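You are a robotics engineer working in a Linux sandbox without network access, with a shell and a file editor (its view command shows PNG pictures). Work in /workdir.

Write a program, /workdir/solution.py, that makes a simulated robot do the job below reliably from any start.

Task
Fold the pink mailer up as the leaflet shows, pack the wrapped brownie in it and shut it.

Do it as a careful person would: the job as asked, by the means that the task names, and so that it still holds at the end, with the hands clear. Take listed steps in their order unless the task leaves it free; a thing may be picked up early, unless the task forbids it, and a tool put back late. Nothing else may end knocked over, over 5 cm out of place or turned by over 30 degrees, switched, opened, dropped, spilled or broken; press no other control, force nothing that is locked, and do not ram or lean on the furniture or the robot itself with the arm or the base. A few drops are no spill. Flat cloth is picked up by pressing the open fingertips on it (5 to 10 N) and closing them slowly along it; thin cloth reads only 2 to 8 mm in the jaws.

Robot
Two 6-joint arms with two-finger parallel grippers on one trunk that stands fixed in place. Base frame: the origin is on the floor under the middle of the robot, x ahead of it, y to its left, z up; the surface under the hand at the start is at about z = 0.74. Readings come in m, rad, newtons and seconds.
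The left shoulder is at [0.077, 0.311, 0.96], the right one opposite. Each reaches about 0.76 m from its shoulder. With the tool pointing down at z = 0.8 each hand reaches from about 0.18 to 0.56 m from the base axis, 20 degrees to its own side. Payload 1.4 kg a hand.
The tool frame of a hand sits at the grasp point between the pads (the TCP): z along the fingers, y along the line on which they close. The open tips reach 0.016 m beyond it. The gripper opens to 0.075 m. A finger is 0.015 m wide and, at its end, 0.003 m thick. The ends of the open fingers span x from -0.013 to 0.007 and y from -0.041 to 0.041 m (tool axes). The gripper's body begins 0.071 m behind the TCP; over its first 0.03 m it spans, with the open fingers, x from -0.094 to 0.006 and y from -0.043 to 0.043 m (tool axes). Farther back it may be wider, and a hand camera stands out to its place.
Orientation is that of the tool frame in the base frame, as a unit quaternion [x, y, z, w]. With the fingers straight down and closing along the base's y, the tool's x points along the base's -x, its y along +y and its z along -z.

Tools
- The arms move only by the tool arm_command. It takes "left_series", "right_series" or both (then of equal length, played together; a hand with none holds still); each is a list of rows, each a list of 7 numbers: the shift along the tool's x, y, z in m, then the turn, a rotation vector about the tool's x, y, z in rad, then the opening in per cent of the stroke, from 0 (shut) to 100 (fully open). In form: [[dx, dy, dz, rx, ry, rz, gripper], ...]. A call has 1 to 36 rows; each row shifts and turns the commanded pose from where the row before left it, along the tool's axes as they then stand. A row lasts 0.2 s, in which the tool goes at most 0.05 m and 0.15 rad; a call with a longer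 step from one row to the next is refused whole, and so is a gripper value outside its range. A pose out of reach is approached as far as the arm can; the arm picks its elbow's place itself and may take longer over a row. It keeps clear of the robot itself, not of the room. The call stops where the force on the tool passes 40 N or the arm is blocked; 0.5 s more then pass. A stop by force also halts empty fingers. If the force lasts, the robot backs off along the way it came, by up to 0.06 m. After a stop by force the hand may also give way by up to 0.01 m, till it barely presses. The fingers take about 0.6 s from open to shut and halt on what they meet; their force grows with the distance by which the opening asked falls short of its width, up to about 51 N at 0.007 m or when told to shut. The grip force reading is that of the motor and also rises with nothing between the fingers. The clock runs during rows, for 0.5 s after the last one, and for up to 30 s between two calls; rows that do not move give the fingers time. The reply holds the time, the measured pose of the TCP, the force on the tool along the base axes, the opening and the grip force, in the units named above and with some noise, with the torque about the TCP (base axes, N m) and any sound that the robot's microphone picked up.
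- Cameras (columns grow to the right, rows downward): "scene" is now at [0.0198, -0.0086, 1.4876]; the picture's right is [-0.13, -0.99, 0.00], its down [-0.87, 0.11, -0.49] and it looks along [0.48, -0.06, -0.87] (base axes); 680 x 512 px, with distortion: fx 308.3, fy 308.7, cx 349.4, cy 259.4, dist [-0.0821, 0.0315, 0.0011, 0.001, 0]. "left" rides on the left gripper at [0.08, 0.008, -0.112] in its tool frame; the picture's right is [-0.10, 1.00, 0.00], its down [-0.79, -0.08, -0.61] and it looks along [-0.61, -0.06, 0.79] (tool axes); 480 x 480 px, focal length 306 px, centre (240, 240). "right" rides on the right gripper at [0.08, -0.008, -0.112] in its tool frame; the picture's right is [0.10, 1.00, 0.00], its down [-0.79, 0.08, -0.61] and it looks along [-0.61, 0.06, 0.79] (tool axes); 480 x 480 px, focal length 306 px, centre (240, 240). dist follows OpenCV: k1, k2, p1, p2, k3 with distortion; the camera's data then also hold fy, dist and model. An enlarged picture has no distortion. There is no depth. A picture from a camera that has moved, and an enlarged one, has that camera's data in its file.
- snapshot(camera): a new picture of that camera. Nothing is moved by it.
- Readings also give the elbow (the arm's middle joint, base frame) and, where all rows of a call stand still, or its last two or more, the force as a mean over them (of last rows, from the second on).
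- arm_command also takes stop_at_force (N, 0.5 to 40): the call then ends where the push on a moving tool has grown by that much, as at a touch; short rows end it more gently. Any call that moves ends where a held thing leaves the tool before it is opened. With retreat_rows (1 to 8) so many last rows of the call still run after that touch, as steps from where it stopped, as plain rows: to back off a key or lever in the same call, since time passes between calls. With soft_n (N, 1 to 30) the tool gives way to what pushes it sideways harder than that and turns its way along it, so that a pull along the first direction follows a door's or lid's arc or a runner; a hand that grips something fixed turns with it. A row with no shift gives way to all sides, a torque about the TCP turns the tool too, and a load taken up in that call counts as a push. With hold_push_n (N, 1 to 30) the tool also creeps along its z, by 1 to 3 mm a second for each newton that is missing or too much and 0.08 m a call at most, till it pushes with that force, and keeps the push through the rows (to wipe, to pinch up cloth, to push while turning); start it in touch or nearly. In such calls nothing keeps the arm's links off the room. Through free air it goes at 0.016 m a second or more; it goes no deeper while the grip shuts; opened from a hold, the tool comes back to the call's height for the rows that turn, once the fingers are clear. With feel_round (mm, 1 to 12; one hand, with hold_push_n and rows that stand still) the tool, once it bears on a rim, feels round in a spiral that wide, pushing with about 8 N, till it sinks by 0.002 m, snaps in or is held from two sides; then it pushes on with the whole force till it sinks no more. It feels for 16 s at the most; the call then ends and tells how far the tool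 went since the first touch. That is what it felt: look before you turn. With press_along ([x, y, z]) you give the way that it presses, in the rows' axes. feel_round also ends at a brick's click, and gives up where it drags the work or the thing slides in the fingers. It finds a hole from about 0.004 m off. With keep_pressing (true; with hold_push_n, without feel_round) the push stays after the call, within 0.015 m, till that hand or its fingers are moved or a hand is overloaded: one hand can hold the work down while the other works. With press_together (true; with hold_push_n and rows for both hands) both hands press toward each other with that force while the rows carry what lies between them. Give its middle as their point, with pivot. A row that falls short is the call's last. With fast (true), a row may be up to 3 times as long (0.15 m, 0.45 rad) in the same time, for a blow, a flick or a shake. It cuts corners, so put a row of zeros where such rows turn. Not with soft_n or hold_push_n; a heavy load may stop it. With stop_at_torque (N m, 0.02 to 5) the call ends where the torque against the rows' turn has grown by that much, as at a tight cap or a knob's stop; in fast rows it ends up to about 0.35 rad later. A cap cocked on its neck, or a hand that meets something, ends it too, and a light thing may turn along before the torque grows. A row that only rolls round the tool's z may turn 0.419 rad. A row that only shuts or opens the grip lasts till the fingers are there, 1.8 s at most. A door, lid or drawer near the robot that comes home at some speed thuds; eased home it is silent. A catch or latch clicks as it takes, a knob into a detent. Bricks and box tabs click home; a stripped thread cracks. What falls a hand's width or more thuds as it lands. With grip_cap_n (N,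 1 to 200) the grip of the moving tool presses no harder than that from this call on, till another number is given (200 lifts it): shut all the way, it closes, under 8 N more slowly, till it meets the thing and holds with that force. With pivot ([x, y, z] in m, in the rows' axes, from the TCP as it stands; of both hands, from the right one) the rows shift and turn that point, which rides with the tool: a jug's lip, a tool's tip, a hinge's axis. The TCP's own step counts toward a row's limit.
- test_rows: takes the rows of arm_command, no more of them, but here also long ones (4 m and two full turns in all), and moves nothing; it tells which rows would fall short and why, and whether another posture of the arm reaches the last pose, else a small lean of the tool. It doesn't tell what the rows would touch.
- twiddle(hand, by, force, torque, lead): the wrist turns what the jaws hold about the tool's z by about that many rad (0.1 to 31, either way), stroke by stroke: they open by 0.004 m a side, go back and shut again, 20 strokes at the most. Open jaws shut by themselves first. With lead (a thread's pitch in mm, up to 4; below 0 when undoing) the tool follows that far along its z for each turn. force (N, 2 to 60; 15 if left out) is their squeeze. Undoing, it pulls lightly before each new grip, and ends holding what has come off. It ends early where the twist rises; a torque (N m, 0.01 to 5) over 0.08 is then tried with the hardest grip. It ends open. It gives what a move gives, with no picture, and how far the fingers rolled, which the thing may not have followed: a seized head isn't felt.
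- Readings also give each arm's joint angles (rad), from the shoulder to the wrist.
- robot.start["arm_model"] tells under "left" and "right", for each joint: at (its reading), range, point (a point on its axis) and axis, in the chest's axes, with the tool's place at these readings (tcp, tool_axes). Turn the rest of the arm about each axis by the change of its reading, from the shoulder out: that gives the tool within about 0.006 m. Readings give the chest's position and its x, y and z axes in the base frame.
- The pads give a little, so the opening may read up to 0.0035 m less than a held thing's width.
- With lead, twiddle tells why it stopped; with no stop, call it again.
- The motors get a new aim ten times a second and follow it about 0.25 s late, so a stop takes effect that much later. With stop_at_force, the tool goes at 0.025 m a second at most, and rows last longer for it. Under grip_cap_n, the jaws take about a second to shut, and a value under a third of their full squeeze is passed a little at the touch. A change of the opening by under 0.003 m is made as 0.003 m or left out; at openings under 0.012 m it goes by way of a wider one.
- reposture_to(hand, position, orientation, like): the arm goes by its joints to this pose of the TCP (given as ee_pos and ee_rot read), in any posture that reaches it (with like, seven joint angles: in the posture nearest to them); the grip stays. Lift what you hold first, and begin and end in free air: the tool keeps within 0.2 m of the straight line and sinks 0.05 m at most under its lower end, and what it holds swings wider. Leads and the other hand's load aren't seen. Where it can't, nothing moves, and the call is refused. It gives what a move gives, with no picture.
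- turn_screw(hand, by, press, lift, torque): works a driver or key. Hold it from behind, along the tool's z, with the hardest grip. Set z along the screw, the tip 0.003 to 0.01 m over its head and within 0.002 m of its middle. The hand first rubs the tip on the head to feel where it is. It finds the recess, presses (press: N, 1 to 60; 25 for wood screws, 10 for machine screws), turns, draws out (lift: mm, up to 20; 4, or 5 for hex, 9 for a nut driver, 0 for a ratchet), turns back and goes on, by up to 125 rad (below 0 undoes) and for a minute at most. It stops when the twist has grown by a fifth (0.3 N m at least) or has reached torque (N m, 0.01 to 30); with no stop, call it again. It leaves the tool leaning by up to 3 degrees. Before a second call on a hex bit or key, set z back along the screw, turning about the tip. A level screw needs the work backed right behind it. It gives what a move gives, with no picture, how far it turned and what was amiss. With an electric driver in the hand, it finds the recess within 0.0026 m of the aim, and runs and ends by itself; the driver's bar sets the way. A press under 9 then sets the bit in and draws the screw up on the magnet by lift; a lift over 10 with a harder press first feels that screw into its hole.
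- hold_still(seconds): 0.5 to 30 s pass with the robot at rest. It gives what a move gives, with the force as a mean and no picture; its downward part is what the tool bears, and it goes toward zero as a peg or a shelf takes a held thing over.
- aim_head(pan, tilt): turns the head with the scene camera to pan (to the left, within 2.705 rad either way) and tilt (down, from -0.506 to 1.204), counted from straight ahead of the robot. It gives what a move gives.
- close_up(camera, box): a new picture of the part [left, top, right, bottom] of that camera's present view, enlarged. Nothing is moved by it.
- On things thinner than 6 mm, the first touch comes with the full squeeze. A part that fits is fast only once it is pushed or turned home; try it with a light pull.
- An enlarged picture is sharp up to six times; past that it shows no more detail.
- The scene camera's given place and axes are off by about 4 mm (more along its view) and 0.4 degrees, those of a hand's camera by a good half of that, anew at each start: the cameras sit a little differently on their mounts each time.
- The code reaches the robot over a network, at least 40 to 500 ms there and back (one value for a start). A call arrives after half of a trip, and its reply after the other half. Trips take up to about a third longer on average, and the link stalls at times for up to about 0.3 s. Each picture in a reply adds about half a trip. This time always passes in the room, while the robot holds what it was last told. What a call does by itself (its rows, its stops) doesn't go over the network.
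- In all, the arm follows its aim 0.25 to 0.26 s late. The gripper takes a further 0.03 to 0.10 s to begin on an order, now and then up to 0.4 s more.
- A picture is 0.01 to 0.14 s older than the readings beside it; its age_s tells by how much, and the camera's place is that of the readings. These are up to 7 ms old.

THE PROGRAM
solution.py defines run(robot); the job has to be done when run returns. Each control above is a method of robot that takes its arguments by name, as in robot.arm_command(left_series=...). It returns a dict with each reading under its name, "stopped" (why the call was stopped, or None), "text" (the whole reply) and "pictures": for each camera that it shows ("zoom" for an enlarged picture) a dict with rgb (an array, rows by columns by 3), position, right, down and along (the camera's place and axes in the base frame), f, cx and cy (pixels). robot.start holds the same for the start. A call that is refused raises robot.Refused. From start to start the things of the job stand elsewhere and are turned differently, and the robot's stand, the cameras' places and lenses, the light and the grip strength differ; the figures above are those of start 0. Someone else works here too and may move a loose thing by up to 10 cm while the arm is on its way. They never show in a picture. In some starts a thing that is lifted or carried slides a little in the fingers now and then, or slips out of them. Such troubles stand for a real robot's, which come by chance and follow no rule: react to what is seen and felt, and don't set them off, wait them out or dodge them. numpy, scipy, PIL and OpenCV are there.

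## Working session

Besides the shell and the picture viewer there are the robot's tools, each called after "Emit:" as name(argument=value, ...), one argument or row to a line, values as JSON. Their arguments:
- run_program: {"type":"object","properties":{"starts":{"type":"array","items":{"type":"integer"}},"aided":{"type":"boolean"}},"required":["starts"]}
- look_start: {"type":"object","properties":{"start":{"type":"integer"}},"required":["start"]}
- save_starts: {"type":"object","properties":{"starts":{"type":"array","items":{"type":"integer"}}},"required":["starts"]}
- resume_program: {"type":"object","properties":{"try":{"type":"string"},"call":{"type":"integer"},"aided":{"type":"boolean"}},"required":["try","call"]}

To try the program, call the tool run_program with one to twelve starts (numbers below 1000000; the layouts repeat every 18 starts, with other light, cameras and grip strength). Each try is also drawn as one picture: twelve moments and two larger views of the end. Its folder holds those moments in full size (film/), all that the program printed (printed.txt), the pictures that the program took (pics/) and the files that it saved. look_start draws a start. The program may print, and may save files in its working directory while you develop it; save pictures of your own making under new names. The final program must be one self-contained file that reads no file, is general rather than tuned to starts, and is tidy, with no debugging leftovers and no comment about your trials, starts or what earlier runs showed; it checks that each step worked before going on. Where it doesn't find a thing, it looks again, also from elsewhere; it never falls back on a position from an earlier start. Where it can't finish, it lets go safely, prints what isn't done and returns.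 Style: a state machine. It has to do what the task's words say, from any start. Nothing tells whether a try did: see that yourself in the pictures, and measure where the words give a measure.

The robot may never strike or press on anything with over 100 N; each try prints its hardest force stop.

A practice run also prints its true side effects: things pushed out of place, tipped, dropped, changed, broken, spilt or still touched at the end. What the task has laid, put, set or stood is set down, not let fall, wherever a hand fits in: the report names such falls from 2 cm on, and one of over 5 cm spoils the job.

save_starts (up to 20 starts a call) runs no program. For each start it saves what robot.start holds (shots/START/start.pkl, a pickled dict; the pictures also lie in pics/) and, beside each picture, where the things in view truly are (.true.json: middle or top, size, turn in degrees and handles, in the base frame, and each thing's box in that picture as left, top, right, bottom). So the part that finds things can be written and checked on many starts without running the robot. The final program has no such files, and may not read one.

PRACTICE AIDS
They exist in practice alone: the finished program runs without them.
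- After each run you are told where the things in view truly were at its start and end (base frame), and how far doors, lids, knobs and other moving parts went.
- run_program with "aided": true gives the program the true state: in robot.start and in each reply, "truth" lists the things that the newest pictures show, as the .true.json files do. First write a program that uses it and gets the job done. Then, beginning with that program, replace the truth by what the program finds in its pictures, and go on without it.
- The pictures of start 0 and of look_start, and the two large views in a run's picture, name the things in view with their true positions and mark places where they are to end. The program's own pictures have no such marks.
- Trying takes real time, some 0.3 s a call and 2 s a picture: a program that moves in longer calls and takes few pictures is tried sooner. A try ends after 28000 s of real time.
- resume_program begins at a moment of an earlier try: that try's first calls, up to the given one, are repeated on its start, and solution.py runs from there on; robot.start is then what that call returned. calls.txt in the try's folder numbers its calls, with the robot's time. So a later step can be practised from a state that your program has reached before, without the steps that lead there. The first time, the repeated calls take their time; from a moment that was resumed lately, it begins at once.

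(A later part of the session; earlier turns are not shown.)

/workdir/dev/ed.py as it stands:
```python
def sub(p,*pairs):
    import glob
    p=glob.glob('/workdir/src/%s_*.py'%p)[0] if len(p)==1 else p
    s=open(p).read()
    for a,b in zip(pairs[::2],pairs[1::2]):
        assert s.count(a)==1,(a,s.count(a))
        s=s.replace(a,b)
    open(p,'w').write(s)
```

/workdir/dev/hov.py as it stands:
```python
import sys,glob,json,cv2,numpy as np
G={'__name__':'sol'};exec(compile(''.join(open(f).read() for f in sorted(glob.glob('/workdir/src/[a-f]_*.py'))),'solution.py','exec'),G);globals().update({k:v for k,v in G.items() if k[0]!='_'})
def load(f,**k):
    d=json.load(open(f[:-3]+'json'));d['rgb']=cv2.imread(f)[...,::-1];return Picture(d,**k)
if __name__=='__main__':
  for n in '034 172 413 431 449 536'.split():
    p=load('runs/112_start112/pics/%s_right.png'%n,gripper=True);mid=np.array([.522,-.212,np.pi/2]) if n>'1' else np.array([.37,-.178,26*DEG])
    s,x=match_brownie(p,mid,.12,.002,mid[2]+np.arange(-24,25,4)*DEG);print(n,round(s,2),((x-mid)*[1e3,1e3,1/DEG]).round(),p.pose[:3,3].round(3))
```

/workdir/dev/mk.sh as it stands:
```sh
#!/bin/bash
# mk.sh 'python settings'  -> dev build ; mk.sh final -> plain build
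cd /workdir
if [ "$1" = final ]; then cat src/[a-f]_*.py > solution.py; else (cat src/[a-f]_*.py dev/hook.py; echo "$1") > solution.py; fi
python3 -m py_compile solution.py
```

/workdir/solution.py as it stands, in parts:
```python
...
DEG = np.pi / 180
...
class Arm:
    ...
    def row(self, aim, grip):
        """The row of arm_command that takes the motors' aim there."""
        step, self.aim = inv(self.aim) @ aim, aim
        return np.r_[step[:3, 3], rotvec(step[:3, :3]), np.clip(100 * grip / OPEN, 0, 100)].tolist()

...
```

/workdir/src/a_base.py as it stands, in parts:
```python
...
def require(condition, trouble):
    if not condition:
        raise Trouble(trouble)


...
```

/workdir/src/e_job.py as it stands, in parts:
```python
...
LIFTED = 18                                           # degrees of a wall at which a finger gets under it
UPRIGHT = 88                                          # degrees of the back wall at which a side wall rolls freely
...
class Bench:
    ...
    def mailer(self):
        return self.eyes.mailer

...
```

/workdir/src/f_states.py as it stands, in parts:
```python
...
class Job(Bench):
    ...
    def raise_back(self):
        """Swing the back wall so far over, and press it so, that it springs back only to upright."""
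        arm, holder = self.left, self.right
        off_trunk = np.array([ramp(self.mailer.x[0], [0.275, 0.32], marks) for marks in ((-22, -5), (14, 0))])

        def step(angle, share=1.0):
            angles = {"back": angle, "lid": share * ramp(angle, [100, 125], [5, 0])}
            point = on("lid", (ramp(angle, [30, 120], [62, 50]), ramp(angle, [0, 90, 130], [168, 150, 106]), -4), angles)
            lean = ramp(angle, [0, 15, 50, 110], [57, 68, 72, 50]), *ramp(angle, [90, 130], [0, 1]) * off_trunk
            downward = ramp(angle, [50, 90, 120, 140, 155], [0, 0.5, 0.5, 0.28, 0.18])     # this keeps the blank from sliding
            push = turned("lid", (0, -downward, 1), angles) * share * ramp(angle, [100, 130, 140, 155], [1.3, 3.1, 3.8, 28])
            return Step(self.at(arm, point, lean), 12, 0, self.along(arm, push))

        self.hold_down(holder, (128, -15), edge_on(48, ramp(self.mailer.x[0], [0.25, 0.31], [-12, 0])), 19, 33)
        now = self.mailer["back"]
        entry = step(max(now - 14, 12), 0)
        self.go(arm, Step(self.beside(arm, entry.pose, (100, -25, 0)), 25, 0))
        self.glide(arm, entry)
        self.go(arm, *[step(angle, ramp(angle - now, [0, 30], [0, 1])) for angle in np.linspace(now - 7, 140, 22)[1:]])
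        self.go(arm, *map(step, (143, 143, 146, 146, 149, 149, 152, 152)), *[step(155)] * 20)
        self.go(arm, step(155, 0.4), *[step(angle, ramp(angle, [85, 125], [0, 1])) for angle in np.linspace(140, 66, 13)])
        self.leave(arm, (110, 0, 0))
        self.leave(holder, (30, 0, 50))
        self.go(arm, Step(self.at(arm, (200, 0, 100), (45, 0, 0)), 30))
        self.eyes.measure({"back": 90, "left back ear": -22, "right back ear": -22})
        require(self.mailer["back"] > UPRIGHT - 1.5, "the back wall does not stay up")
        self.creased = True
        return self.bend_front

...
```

```bash
cd /workdir && python3 - <<'E'
exec(open('/workdir/dev/ed.py').read())
sub('f','''        require(self.mailer["back"] > UPRIGHT - 1.5, "the back wall does not stay up")
''','''        short = 5 if self.failed == "raise_back" else 1.5      # what a second go leaves is made up in set_back
        require(self.mailer["back"] > UPRIGHT - short, "the back wall does not stay up")
''')
E
ls -t dev | head -40; (OMP_NUM_THREADS=1 timeout 500 python3 dev/dry.py 0 -f 2>&1 | tail -8); cat shots/518/pics/000_scene.true.json | head -c 900
```

```text
openr.py
calr3.py
calr2.py
expo2.py
expo.py
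calr.py
hov.py
dry.py
probe2.py
probe.py
marg.py
hook.py
side.py
v.py
x.py
xl.py
lg.sh
sm.py
ed.py
lib.py
mk.sh
t3.py
t.py
t2.py
chk.py
film.py
opt.py
show.py
fr.py
tips.py
ident2.py
cal1.py
cal0.pkl
cal0.py
vis0.py
ident.py
__pycache__
lib0.py
kin.py
geo.py
start 0 [0.442, 0.072, 0.741] -61.0 [0.462, -0.224, 0.754] -48.0
   clear_brownie [1, 7] [442.  72. -61.] [ 462. -224.  -48.]
   clear_brownie [8, 79] [442.  72. -61.] [ 510. -250.  -90.]
   square_up [13, 151] [333.9   2.5 -89. ] [ 510. -250.  -90.]
  TROUBLE the lid cannot be made out [('check_shut', 1769), ('measure_lid', 1042), ('require', 27)]
{"time_s": 0.0, "things": [{"name": "pink mailer", "centre": [0.389, 0.278, 0.741], "size": [0.176, 0.113, 0.003], "yaw": -121.0, "tilt": 0, "foot_top_z": [0.74, 0.743], "box": [319, 190, 381, 253]}, {"name": "wrapped brownie", "centre": [0.266, -0.038, 0.754], "size": [0.105, 0.052, 0.028], "yaw": 8.0, "tilt": 0, "foot_top_z": [0.74, 0.768], "box": [412, 289, 446, 336]}, {"name": "pink mailer inside", "top": [0.392, 0.276, 0.743], "size": [0.132, 0.086], "yaw": -121.0}, {"name": "pink mailer front wall", "centre": [0.315, 0.322, 0.741], "moves": "turns", "axis": [0.51, 0.86, 0.0], "pivot": [0.34, 0.307, 0.741], "now": 0.0, "shut_open": [90.0, 0.0], "box": [301, 205, 344, 260]}, {"name": "pink mailer right inner wall", "centre": [0.296, 0.122, 0.741], "handles": [[0.285, 0.104, 0.741]], "moves": "turns", "axis": [-0.86, 0.51, 0.0], "pivot": [0.31, 0.147, 0.741], "now": 0.0, "shut_open": 
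```

```bash
cd /workdir && cat > dev/brw.py <<'E'
exec(open('/workdir/dev/calr2.py').read().split("def run")[0])
O={'__name__':'sol'};exec(open('old/final_v2.py').read(),O)
res=[]
for d in sorted(glob.glob('shots/*')):
  for cam in ('scene','right'):
    f=d+'/pics/000_%s.png'%cam
    T=[t for t in json.load(open(f[:-3]+'true.json'))['things'] if 'brownie' in t['name']]
    if not T:continue
    x=np.r_[T[0]['centre'][:2],T[0]['yaw']*DEG];D=json.load(open(f[:-3]+'json'));row=[]
    for g in (1,1.3):
      D['rgb']=np.uint8(np.clip(cv2.imread(f)[...,::-1]*g,0,255))
      for N in (O,G):
        s,y=N['match_brownie'](N['Picture'](D,gripper=cam!='scene'),x,.1,.002,x[2]+np.arange(-8,9,4)*DEG);row.append(s)
    res.append(row)
res=np.array(res);ok=res[:,0]>.6;print(ok.sum(),res[ok].mean(0).round(3),res[ok].min(0).round(2),(res[ok][:,1]-res[ok][:,0]).min(),(res[ok][:,3]-res[ok][:,2]).min())
E
OMP_NUM_THREADS=1 python3 dev/brw.py; dev/mk.sh final; cp solution.py old/final_v3.py
```

```text
89 [0.796 0.794 0.79  0.787] [0.6  0.6  0.57 0.57] -0.013613998889923096 -0.020612895488739014
```

Emit:
run_program(
  starts=[113,114,115,116,117],
)

```text
start 113: the program ran to its end; ended at 1004 s after 383 calls; force stops 0; side effects: none; picture: runs/115_start113/film.png
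truly, at the start (base frame, m): pink mailer middle [0.341, 0.004, 0.741], turned -85.0 degrees; wrapped brownie middle [0.446, -0.252, 0.754], turned -179.0 degrees; pink mailer inside top [0.345, 0.005, 0.743], turned -85.0 degrees; pink mailer left front ear middle [0.247, 0.106, 0.741], turned to -0.0 degrees (shut 90.0, open 0.0); pink mailer front wall middle [0.256, -0.003, 0.741], turned to 0.0 degrees (shut 90.0, open 0.0); pink mailer left outer wall middle [0.33, 0.121, 0.741], turned to -0.0 degrees (shut 90.0, open 0.0); pink mailer left wall top middle [0.327, 0.153, 0.741], turned to 0.0 degrees (shut 90.0, open 0.0); pink mailer left inner wall middle [0.324, 0.185, 0.741], turned to 0.0 degrees (shut 90.0, open 0.0); pink mailer right inner wall middle [0.357, -0.177, 0.741], turned to 0.0 degrees (shut 90.0, open 0.0); pink mailer right wall top middle [0.354, -0.145, 0.741], turned to 0.0 degrees (shut 90.0, open 0.0); pink mailer left back ear middle [0.415, 0.121, 0.741], turned to 0.0 degrees (shut 90.0, open 0.0); pink mailer back wall middle [0.426, 0.012, 0.741], turned to -0.0 degrees (shut 90.0, open 0.0); pink mailer right front ear middle [0.267, -0.113, 0.741], turned to -0.0 degrees (shut 90.0, open 0.0); pink mailer right outer wall middle [0.351, -0.113, 0.741], turned to -0.0 degrees (shut 90.0, open 0.0); pink mailer right back ear middle [0.434, -0.098, 0.741], turned to 0.0 degrees (shut 90.0, open 0.0); pink mailer left lid wing middle [0.501, 0.117, 0.741], turned to 0.0 degrees (shut 90.0, open 0.0)
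truly, at the end (base frame, m): pink mailer middle [0.403, -0.014, 0.741], turned -88.0 degrees; wrapped brownie middle [0.415, -0.014, 0.757], turned -93.0 degrees; pink mailer inside top [0.407, -0.013, 0.743], turned -88.0 degrees; pink mailer right wall top middle [0.406, -0.099, 0.8], turned to 86.7 degrees (shut 90.0, open 0.0); pink mailer right front ear middle [0.375, -0.1, 0.769], turned to 89.5 degrees (shut 90.0, open 0.0); pink mailer right outer wall middle [0.407, -0.102, 0.771], turned to 89.5 degrees (shut 90.0, open 0.0); pink mailer left wall top middle [0.4, 0.072, 0.8], turned to 85.4 degrees (shut 90.0, open 0.0); pink mailer right inner wall middle [0.406, -0.095, 0.771], turned to 92.6 degrees (shut 90.0, open 0.0); pink mailer left front ear middle [0.368, 0.07, 0.769], turned to 89.5 degrees (shut 90.0, open 0.0); pink mailer right lid wing middle [0.407, -0.086, 0.776], turned to 103.2 degrees (shut 90.0, open 0.0); pink mailer left outer wall middle [0.4, 0.075, 0.771], turned to 89.5 degrees (shut 90.0, open 0.0); pink mailer right back ear middle [0.438, -0.097, 0.769], turned to 89.5 degrees (shut 90.0, open 0.0); pink mailer left inner wall middle [0.4, 0.068, 0.772], turned to 93.8 degrees (shut 90.0, open 0.0); pink mailer left lid wing middle [0.401, 0.058, 0.776], turned to 103.3 degrees (shut 90.0, open 0.0); pink mailer left back ear middle [0.431, 0.073, 0.769], turned to 89.5 degrees (shut 90.0, open 0.0); pink mailer front wall middle [0.346, -0.016, 0.77], turned to 89.3 degrees (shut 90.0, open 0.0)
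truly, parts that move: pink mailer left front ear turns from 90 (shut) to 0 (open) degrees: -0 at the start, -0 to 171.9 on the way, 89.5 at the end; pink mailer front wall turns from 90 (shut) to 0 (open) degrees: 0 at the start, 0 to 89.8 on the way, 89.3 at the end; pink mailer left outer wall turns from 90 (shut) to 0 (open) degrees: -0 at the start, -0.3 to 90.5 on the way, 89.5 at the end; pink mailer left wall top turns from 90 (shut) to 0 (open) degrees: 0 at the start, 0 to 99.3 on the way, 85.4 at the end; pink mailer left inner wall turns from 90 (shut) to 0 (open) degrees: 0 at the start, 0 to 108.7 on the way, 93.8 at the end; pink mailer right inner wall turns from 90 (shut) to 0 (open) degrees: 0 at the start, 0 to 108.5 on the way, 92.6 at the end; pink mailer right wall top turns from 90 (shut) to 0 (open) degrees: 0 at the start, 0 to 99.3 on the way, 86.7 at the end; pink mailer left back ear turns from 90 (shut) to 0 (open) degrees: 0 at the start, -45.9 to 166.6 on the way, 89.5 at the end
The brownie is packed and the mailer is shut.

start 114: the program ran to its end; ended at 1029 s after 385 calls; force stops 0; side effects: none; picture: runs/115_start114/film.png
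truly, at the start (base frame, m): pink mailer middle [0.421, 0.089, 0.741], turned -58.0 degrees; wrapped brownie middle [0.395, -0.152, 0.754], turned 127.0 degrees; pink mailer inside top [0.424, 0.092, 0.743], turned -58.0 degrees; pink mailer left wall top middle [0.342, 0.217, 0.741], turned to 0.0 degrees (shut 90.0, open 0.0); pink mailer left inner wall middle [0.325, 0.244, 0.741], turned to 0.0 degrees (shut 90.0, open 0.0); pink mailer left outer wall middle [0.359, 0.189, 0.741], turned to -0.0 degrees (shut 90.0, open 0.0); pink mailer left front ear middle [0.292, 0.138, 0.741], turned to -0.0 degrees (shut 90.0, open 0.0); pink mailer left back ear middle [0.435, 0.227, 0.741], turned to 0.0 degrees (shut 90.0, open 0.0); pink mailer front wall middle [0.349, 0.045, 0.741], turned to 0.0 degrees (shut 90.0, open 0.0); pink mailer back wall middle [0.494, 0.135, 0.741], turned to -0.0 degrees (shut 90.0, open 0.0); pink mailer left lid wing middle [0.514, 0.263, 0.741], turned to 0.0 degrees (shut 90.0, open 0.0); pink mailer lid middle [0.565, 0.179, 0.741], turned to -0.0 degrees (shut 90.0, open 0.0); pink mailer right outer wall middle [0.483, -0.01, 0.741], turned to -0.0 degrees (shut 90.0, open 0.0); pink mailer right front ear middle [0.407, -0.048, 0.741], turned to -0.0 degrees (shut 90.0, open 0.0); pink mailer right back ear middle [0.551, 0.041, 0.741], turned to 0.0 degrees (shut 90.0, open 0.0); pink mailer tuck flap middle [0.633, 0.221, 0.741], turned to -0.0 degrees (shut 90.0, open 0.0)
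truly, at the end (base frame, m): pink mailer middle [0.399, -0.016, 0.741], turned -84.0 degrees; wrapped brownie middle [0.415, -0.015, 0.757], turned 91.0 degrees; pink mailer inside top [0.403, -0.015, 0.743], turned -84.0 degrees; pink mailer right wall top middle [0.408, -0.1, 0.8], turned to 87.7 degrees (shut 90.0, open 0.0); pink mailer right front ear middle [0.376, -0.103, 0.769], turned to 89.5 degrees (shut 90.0, open 0.0); pink mailer left wall top middle [0.391, 0.069, 0.8], turned to 84.0 degrees (shut 90.0, open 0.0); pink mailer right outer wall middle [0.408, -0.104, 0.771], turned to 89.5 degrees (shut 90.0, open 0.0); pink mailer left front ear middle [0.359, 0.066, 0.769], turned to 89.5 degrees (shut 90.0, open 0.0); pink mailer right inner wall middle [0.407, -0.097, 0.771], turned to 91.5 degrees (shut 90.0, open 0.0); pink mailer left outer wall middle [0.39, 0.073, 0.771], turned to 89.5 degrees (shut 90.0, open 0.0); pink mailer right lid wing middle [0.407, -0.087, 0.776], turned to 103.2 degrees (shut 90.0, open 0.0); pink mailer left inner wall middle [0.391, 0.065, 0.772], turned to 95.2 degrees (shut 90.0, open 0.0); pink mailer left lid wing middle [0.392, 0.056, 0.776], turned to 103.2 degrees (shut 90.0, open 0.0); pink mailer left back ear middle [0.422, 0.072, 0.769], turned to 89.5 degrees (shut 90.0, open 0.0); pink mailer right back ear middle [0.439, -0.097, 0.769], turned to 89.5 degrees (shut 90.0, open 0.0); pink mailer front wall middle [0.342, -0.021, 0.77], turned to 89.3 degrees (shut 90.0, open 0.0)
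truly, parts that move: pink mailer left wall top turns from 90 (shut) to 0 (open) degrees: 0 at the start, 0 to 99.3 on the way, 84 at the end; pink mailer left inner wall turns from 90 (shut) to 0 (open) degrees: 0 at the start, -0.1 to 109.2 on the way, 95.2 at the end; pink mailer left outer wall turns from 90 (shut) to 0 (open) degrees: -0 at the start, -0.2 to 90.5 on the way, 89.5 at the end; pink mailer left front ear turns from 90 (shut) to 0 (open) degrees: -0 at the start, -0 to 172 on the way, 89.5 at the end; pink mailer left back ear turns from 90 (shut) to 0 (open) degrees: 0 at the start, -46.8 to 166.4 on the way, 89.5 at the end; pink mailer front wall turns from 90 (shut) to 0 (open) degrees: 0 at the start, 0 to 90.3 on the way, 89.3 at the end; pink mailer back wall turns from 90 (shut) to 0 (open) degrees: -0 at the start, -0 to 154 on the way, 90.9 at the end; pink mailer left lid wing turns from 90 (shut) to 0 (open) degrees: 0 at the start, -13.5 to 172 on the way, 103.2 at the end
The brownie is packed and the mailer is shut.

start 115: the program ran to its end; ended at 1009 s after 357 calls; force stops 0; side effects: none; picture: runs/115_start115/film.png
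truly, at the start (base frame, m): pink mailer middle [0.411, 0.009, 0.741], turned -97.0 degrees; wrapped brownie middle [0.539, -0.218, 0.754], turned -10.0 degrees; pink mailer inside top [0.414, 0.008, 0.743], turned -97.0 degrees; pink mailer front wall middle [0.326, 0.02, 0.741], turned to 0.0 degrees (shut 90.0, open 0.0); pink mailer left front ear middle [0.341, 0.128, 0.741], turned to -0.0 degrees (shut 90.0, open 0.0); pink mailer left outer wall middle [0.425, 0.125, 0.741], turned to -0.0 degrees (shut 90.0, open 0.0); pink mailer left wall top middle [0.43, 0.157, 0.741], turned to 0.0 degrees (shut 90.0, open 0.0); pink mailer right front ear middle [0.313, -0.089, 0.741], turned to -0.0 degrees (shut 90.0, open 0.0); pink mailer left inner wall middle [0.434, 0.189, 0.741], turned to 0.0 degrees (shut 90.0, open 0.0); pink mailer back wall middle [0.495, -0.002, 0.741], turned to -0.0 degrees (shut 90.0, open 0.0); pink mailer left back ear middle [0.508, 0.107, 0.741], turned to 0.0 degrees (shut 90.0, open 0.0); pink mailer right outer wall middle [0.396, -0.108, 0.741], turned to -0.0 degrees (shut 90.0, open 0.0); pink mailer right wall top middle [0.391, -0.14, 0.741], turned to 0.0 degrees (shut 90.0, open 0.0); pink mailer right back ear middle [0.48, -0.111, 0.741], turned to 0.0 degrees (shut 90.0, open 0.0); pink mailer right inner wall middle [0.387, -0.171, 0.741], turned to 0.0 degrees (shut 90.0, open 0.0); pink mailer lid middle [0.579, -0.013, 0.741], turned to -0.0 degrees (shut 90.0, open 0.0)
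truly, at the end (base frame, m): pink mailer middle [0.405, 0.003, 0.741], turned -88.0 degrees; pink mailer inside top [0.409, 0.003, 0.743], turned -88.0 degrees; pink mailer right wall top middle [0.408, -0.082, 0.8], turned to 85.3 degrees (shut 90.0, open 0.0); pink mailer right front ear middle [0.377, -0.084, 0.769], turned to 89.5 degrees (shut 90.0, open 0.0); pink mailer left wall top middle [0.401, 0.088, 0.8], turned to 83.9 degrees (shut 90.0, open 0.0); pink mailer left front ear middle [0.369, 0.086, 0.769], turned to 89.5 degrees (shut 90.0, open 0.0); pink mailer right outer wall middle [0.409, -0.086, 0.771], turned to 89.5 degrees (shut 90.0, open 0.0); pink mailer right inner wall middle [0.408, -0.079, 0.772], turned to 93.9 degrees (shut 90.0, open 0.0); pink mailer left outer wall middle [0.401, 0.091, 0.771], turned to 89.5 degrees (shut 90.0, open 0.0); pink mailer right lid wing middle [0.408, -0.069, 0.776], turned to 103.2 degrees (shut 90.0, open 0.0); pink mailer left inner wall middle [0.401, 0.084, 0.772], turned to 95.3 degrees (shut 90.0, open 0.0); pink mailer left lid wing middle [0.402, 0.075, 0.776], turned to 103.3 degrees (shut 90.0, open 0.0); pink mailer right back ear middle [0.44, -0.081, 0.769], turned to 89.5 degrees (shut 90.0, open 0.0); pink mailer front wall middle [0.348, 0.0, 0.77], turned to 89.3 degrees (shut 90.0, open 0.0); pink mailer tuck flap middle [0.351, 0.0, 0.769], turned to 88.0 degrees (shut 90.0, open 0.0); pink mailer lid middle [0.405, 0.003, 0.797], turned to 91.5 degrees (shut 90.0, open 0.0)
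truly, parts that move: pink mailer front wall turns from 90 (shut) to 0 (open) degrees: 0 at the start, 0 to 89.6 on the way, 89.3 at the end; pink mailer left front ear turns from 90 (shut) to 0 (open) degrees: -0 at the start, -0 to 172 on the way, 89.5 at the end; pink mailer left outer wall turns from 90 (shut) to 0 (open) degrees: -0 at the start, -0.2 to 90.5 on the way, 89.5 at the end; pink mailer left wall top turns from 90 (shut) to 0 (open) degrees: 0 at the start, 0 to 99.1 on the way, 83.9 at the end; pink mailer right front ear turns from 90 (shut) to 0 (open) degrees: -0 at the start, -0 to 170.8 on the way, 89.5 at the end; pink mailer left inner wall turns from 90 (shut) to 0 (open) degrees: 0 at the start, -0.1 to 108.8 on the way, 95.3 at the end; pink mailer back wall turns from 90 (shut) to 0 (open) degrees: -0 at the start, -0.1 to 153.2 on the way, 90.9 at the end; pink mailer left back ear turns from 90 (shut) to 0 (open) degrees: 0 at the start, -43.7 to 168 on the way, 89.5 at the end
The brownie is packed and the mailer is shut.

start 116: the program ran to its end; ended at 1138 s after 390 calls; force stops 0; side effects: none; picture: runs/115_start116/film.png
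truly, at the start (base frame, m): pink mailer middle [0.346, 0.251, 0.741], turned -116.0 degrees; wrapped brownie middle [0.334, -0.067, 0.754], turned 96.0 degrees; pink mailer inside top [0.35, 0.249, 0.743], turned -116.0 degrees; pink mailer left front ear middle [0.32, 0.387, 0.741], turned to -0.0 degrees (shut 90.0, open 0.0); pink mailer right inner wall middle [0.266, 0.088, 0.741], turned to 0.0 degrees (shut 90.0, open 0.0); pink mailer right wall top middle [0.28, 0.117, 0.741], turned to 0.0 degrees (shut 90.0, open 0.0); pink mailer left wall top middle [0.413, 0.386, 0.741], turned to 0.0 degrees (shut 90.0, open 0.0); pink mailer left inner wall middle [0.427, 0.414, 0.741], turned to 0.0 degrees (shut 90.0, open 0.0); pink mailer left outer wall middle [0.398, 0.356, 0.741], turned to -0.0 degrees (shut 90.0, open 0.0); pink mailer right outer wall middle [0.294, 0.146, 0.741], turned to -0.0 degrees (shut 90.0, open 0.0); pink mailer right back ear middle [0.373, 0.115, 0.741], turned to 0.0 degrees (shut 90.0, open 0.0); pink mailer front wall middle [0.27, 0.289, 0.741], turned to 0.0 degrees (shut 90.0, open 0.0); pink mailer right front ear middle [0.222, 0.19, 0.741], turned to -0.0 degrees (shut 90.0, open 0.0); pink mailer left back ear middle [0.47, 0.312, 0.741], turned to 0.0 degrees (shut 90.0, open 0.0); pink mailer right lid wing middle [0.455, 0.088, 0.741], turned to 0.0 degrees (shut 90.0, open 0.0); pink mailer back wall middle [0.423, 0.213, 0.741], turned to -0.0 degrees (shut 90.0, open 0.0)
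truly, at the end (base frame, m): pink mailer middle [0.401, -0.02, 0.741], turned -83.0 degrees; wrapped brownie middle [0.411, -0.016, 0.757], turned 93.0 degrees; pink mailer inside top [0.405, -0.02, 0.743], turned -83.0 degrees; pink mailer right front ear middle [0.38, -0.109, 0.769], turned to 89.5 degrees (shut 90.0, open 0.0); pink mailer right wall top middle [0.411, -0.105, 0.8], turned to 86.6 degrees (shut 90.0, open 0.0); pink mailer right outer wall middle [0.412, -0.108, 0.771], turned to 89.5 degrees (shut 90.0, open 0.0); pink mailer left wall top middle [0.391, 0.064, 0.8], turned to 84.8 degrees (shut 90.0, open 0.0); pink mailer right inner wall middle [0.411, -0.101, 0.771], turned to 92.6 degrees (shut 90.0, open 0.0); pink mailer right lid wing middle [0.41, -0.092, 0.776], turned to 103.1 degrees (shut 90.0, open 0.0); pink mailer left front ear middle [0.36, 0.06, 0.769], turned to 89.5 degrees (shut 90.0, open 0.0); pink mailer left outer wall middle [0.391, 0.068, 0.771], turned to 89.5 degrees (shut 90.0, open 0.0); pink mailer left inner wall middle [0.392, 0.06, 0.772], turned to 94.5 degrees (shut 90.0, open 0.0); pink mailer right back ear middle [0.442, -0.101, 0.769], turned to 89.5 degrees (shut 90.0, open 0.0); pink mailer left lid wing middle [0.394, 0.051, 0.776], turned to 103.2 degrees (shut 90.0, open 0.0); pink mailer left back ear middle [0.422, 0.068, 0.769], turned to 89.5 degrees (shut 90.0, open 0.0); pink mailer front wall middle [0.345, -0.027, 0.77], turned to 89.3 degrees (shut 90.0, open 0.0)
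truly, parts that move: pink mailer left front ear turns from 90 (shut) to 0 (open) degrees: -0 at the start, -0.5 to 172 on the way, 89.5 at the end; pink mailer right inner wall turns from 90 (shut) to 0 (open) degrees: 0 at the start, 0 to 108.5 on the way, 92.6 at the end; pink mailer right wall top turns from 90 (shut) to 0 (open) degrees: 0 at the start, 0 to 99.2 on the way, 86.6 at the end; pink mailer left wall top turns from 90 (shut) to 0 (open) degrees: 0 at the start, 0 to 99.3 on the way, 84.8 at the end; pink mailer left inner wall turns from 90 (shut) to 0 (open) degrees: 0 at the start, -0.1 to 108.3 on the way, 94.5 at the end; pink mailer left outer wall turns from 90 (shut) to 0 (open) degrees: -0 at the start, -0.1 to 90.5 on the way, 89.5 at the end; pink mailer right outer wall turns from 90 (shut) to 0 (open) degrees: -0 at the start, -0.1 to 90.5 on the way, 89.5 at the end; pink mailer right back ear turns from 90 (shut) to 0 (open) degrees: 0 at the start, -47.6 to 163.6 on the way, 89.5 at the end
The brownie is packed and the mailer is shut.

start 117: the program ran to its end; ended at 1008 s after 402 calls; force stops 0; side effects: none; picture: runs/115_start117/film.png
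truly, at the start (base frame, m): pink mailer middle [0.4, 0.116, 0.741], turned -62.0 degrees; wrapped brownie middle [0.362, -0.11, 0.754], turned -123.0 degrees; pink mailer inside top [0.404, 0.118, 0.743], turned -62.0 degrees; pink mailer left outer wall middle [0.345, 0.22, 0.741], turned to -0.0 degrees (shut 90.0, open 0.0); pink mailer left wall top middle [0.33, 0.249, 0.741], turned to 0.0 degrees (shut 90.0, open 0.0); pink mailer left back ear middle [0.423, 0.252, 0.741], turned to 0.0 degrees (shut 90.0, open 0.0); pink mailer left inner wall middle [0.316, 0.277, 0.741], turned to 0.0 degrees (shut 90.0, open 0.0); pink mailer right front ear middle [0.377, -0.02, 0.741], turned to -0.0 degrees (shut 90.0, open 0.0); pink mailer left front ear middle [0.274, 0.174, 0.741], turned to -0.0 degrees (shut 90.0, open 0.0); pink mailer front wall middle [0.325, 0.076, 0.741], turned to 0.0 degrees (shut 90.0, open 0.0); pink mailer left lid wing middle [0.505, 0.282, 0.741], turned to 0.0 degrees (shut 90.0, open 0.0); pink mailer back wall middle [0.476, 0.156, 0.741], turned to -0.0 degrees (shut 90.0, open 0.0); pink mailer right outer wall middle [0.455, 0.012, 0.741], turned to -0.0 degrees (shut 90.0, open 0.0); pink mailer right wall top middle [0.47, -0.017, 0.741], turned to 0.0 degrees (shut 90.0, open 0.0); pink mailer right inner wall middle [0.484, -0.045, 0.741], turned to 0.0 degrees (shut 90.0, open 0.0); pink mailer lid middle [0.55, 0.195, 0.741], turned to -0.0 degrees (shut 90.0, open 0.0)
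truly, at the end (base frame, m): pink mailer middle [0.404, 0.0, 0.741], turned -89.0 degrees; wrapped brownie middle [0.415, 0.004, 0.757], turned -92.0 degrees; pink mailer inside top [0.408, 0.0, 0.743], turned -89.0 degrees; pink mailer right wall top middle [0.405, -0.085, 0.8], turned to 84.0 degrees (shut 90.0, open 0.0); pink mailer right front ear middle [0.373, -0.085, 0.769], turned to 89.5 degrees (shut 90.0, open 0.0); pink mailer left wall top middle [0.403, 0.086, 0.8], turned to 83.1 degrees (shut 90.0, open 0.0); pink mailer right outer wall middle [0.405, -0.088, 0.771], turned to 89.5 degrees (shut 90.0, open 0.0); pink mailer left front ear middle [0.371, 0.085, 0.769], turned to 89.5 degrees (shut 90.0, open 0.0); pink mailer right inner wall middle [0.405, -0.081, 0.772], turned to 95.2 degrees (shut 90.0, open 0.0); pink mailer left outer wall middle [0.403, 0.089, 0.771], turned to 89.6 degrees (shut 90.0, open 0.0); pink mailer right lid wing middle [0.405, -0.072, 0.776], turned to 103.2 degrees (shut 90.0, open 0.0); pink mailer left inner wall middle [0.403, 0.082, 0.772], turned to 96.2 degrees (shut 90.0, open 0.0); pink mailer right back ear middle [0.436, -0.084, 0.769], turned to 89.5 degrees (shut 90.0, open 0.0); pink mailer left lid wing middle [0.403, 0.072, 0.776], turned to 103.3 degrees (shut 90.0, open 0.0); pink mailer left back ear middle [0.434, 0.086, 0.769], turned to 89.5 degrees (shut 90.0, open 0.0); pink mailer front wall middle [0.347, 0.0, 0.77], turned to 89.3 degrees (shut 90.0, open 0.0)
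truly, parts that move: pink mailer left outer wall turns from 90 (shut) to 0 (open) degrees: -0 at the start, -0.2 to 90.5 on the way, 89.6 at the end; pink mailer left wall top turns from 90 (shut) to 0 (open) degrees: 0 at the start, 0 to 99.3 on the way, 83.1 at the end; pink mailer left back ear turns from 90 (shut) to 0 (open) degrees: 0 at the start, -44 to 162.4 on the way, 89.5 at the end; pink mailer left inner wall turns from 90 (shut) to 0 (open) degrees: 0 at the start, -0.1 to 108.6 on the way, 96.2 at the end; pink mailer right front ear turns from 90 (shut) to 0 (open) degrees: -0 at the start, -0 to 171.9 on the way, 89.5 at the end; pink mailer left front ear turns from 90 (shut) to 0 (open) degrees: -0 at the start, -1 to 172 on the way, 89.5 at the end; pink mailer front wall turns from 90 (shut) to 0 (open) degrees: 0 at the start, 0 to 90.2 on the way, 89.3 at the end; pink mailer left lid wing turns from 90 (shut) to 0 (open) degrees: 0 at the start, -11 to 172 on the way, 103.3 at the end
The brownie is packed and the mailer is shut.
```

View /workdir/runs/115_start115/film.png

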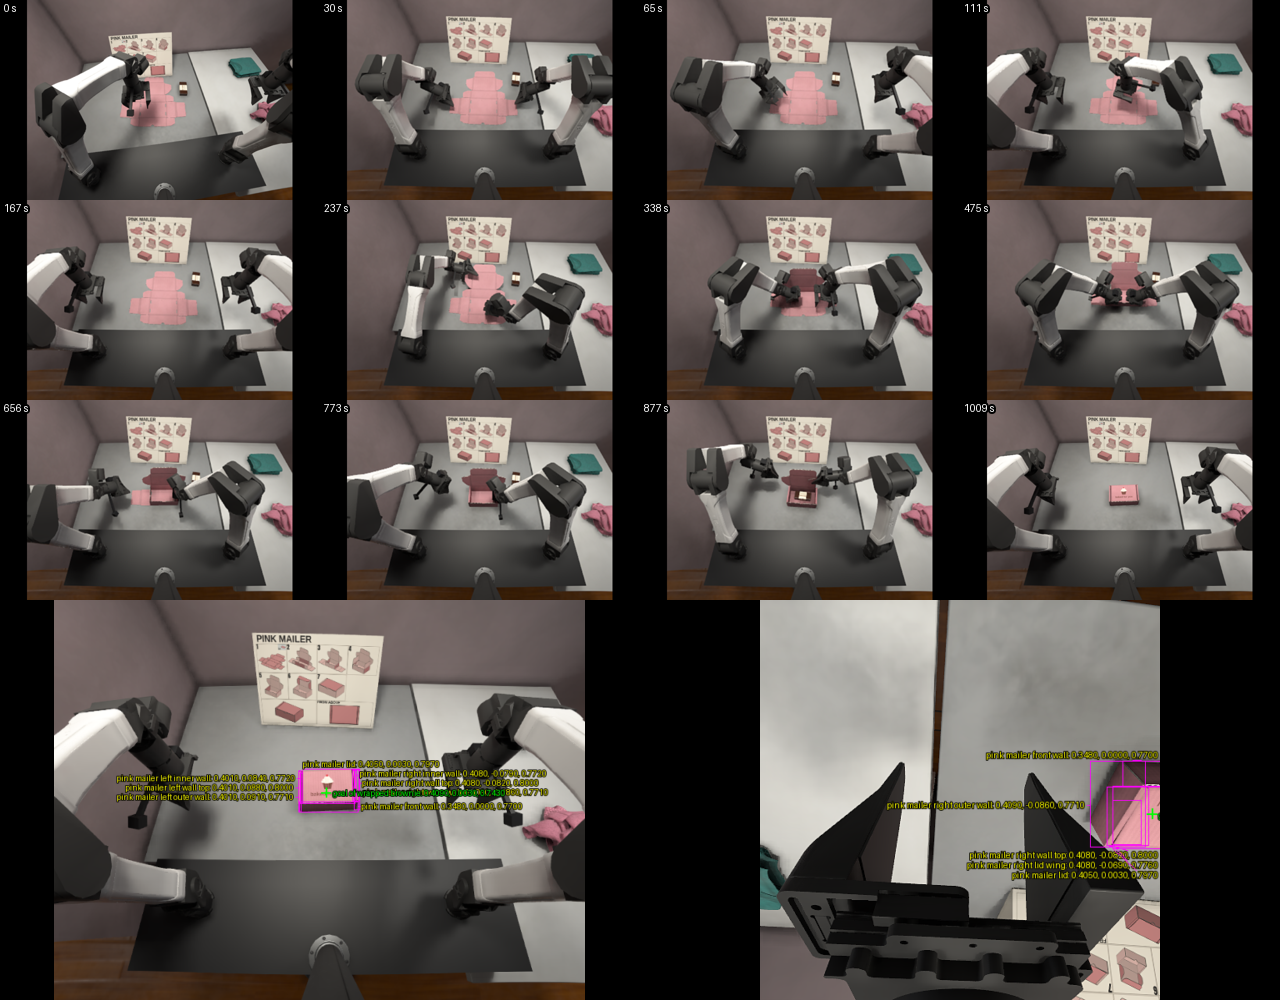

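```bash
cd /workdir
ls runs/115_start115 runs/115_start115/film; ls runs/115_start115/pics | tail -12
```

```text
runs/115_start115:
calls.txt
film
film.png
pics
printed.txt
solution.py

runs/115_start115/film:
00_0s.png
01_30s.png
02_65s.png
03_111s.png
04_167s.png
05_237s.png
06_338s.png
07_475s.png
08_656s.png
09_773s.png
10_877s.png
11_1009s.png
379_zoom.json
379_zoom.png
384_zoom.json
384_zoom.png
403_zoom.json
403_zoom.png
404_zoom.json
404_zoom.png
405_zoom.json
405_zoom.png
407_right.json
407_right.png
```

```bash
cd /workdir && cat > dev/ends.py <<'E'
import sys,glob,cv2,numpy as np
cols=[]
for r in sys.argv[1:]:
    fs=sorted(glob.glob(r+'/pics/*.png'),key=lambda f:int(f.split('/')[-1].split('_')[0]));z=[f for f in fs if 'zoom' in f];h=[f for f in fs if 'right' in f]
    ims=[]
    for f in (z[-9],z[-1],h[-1]):
        im=cv2.imread(f);im=im[:360] if 'right' in f else im;ims.append(cv2.resize(im,(340,256),interpolation=cv2.INTER_AREA))
    c=np.vstack(ims);cv2.putText(c,r.split('start')[1],(5,22),0,.7,(0,255,255),2);cols.append(c)
cv2.imwrite('view/a.png',np.hstack(cols))
E
python3 dev/ends.py runs/115_start11[3-7]
```

```text
(no output)
```

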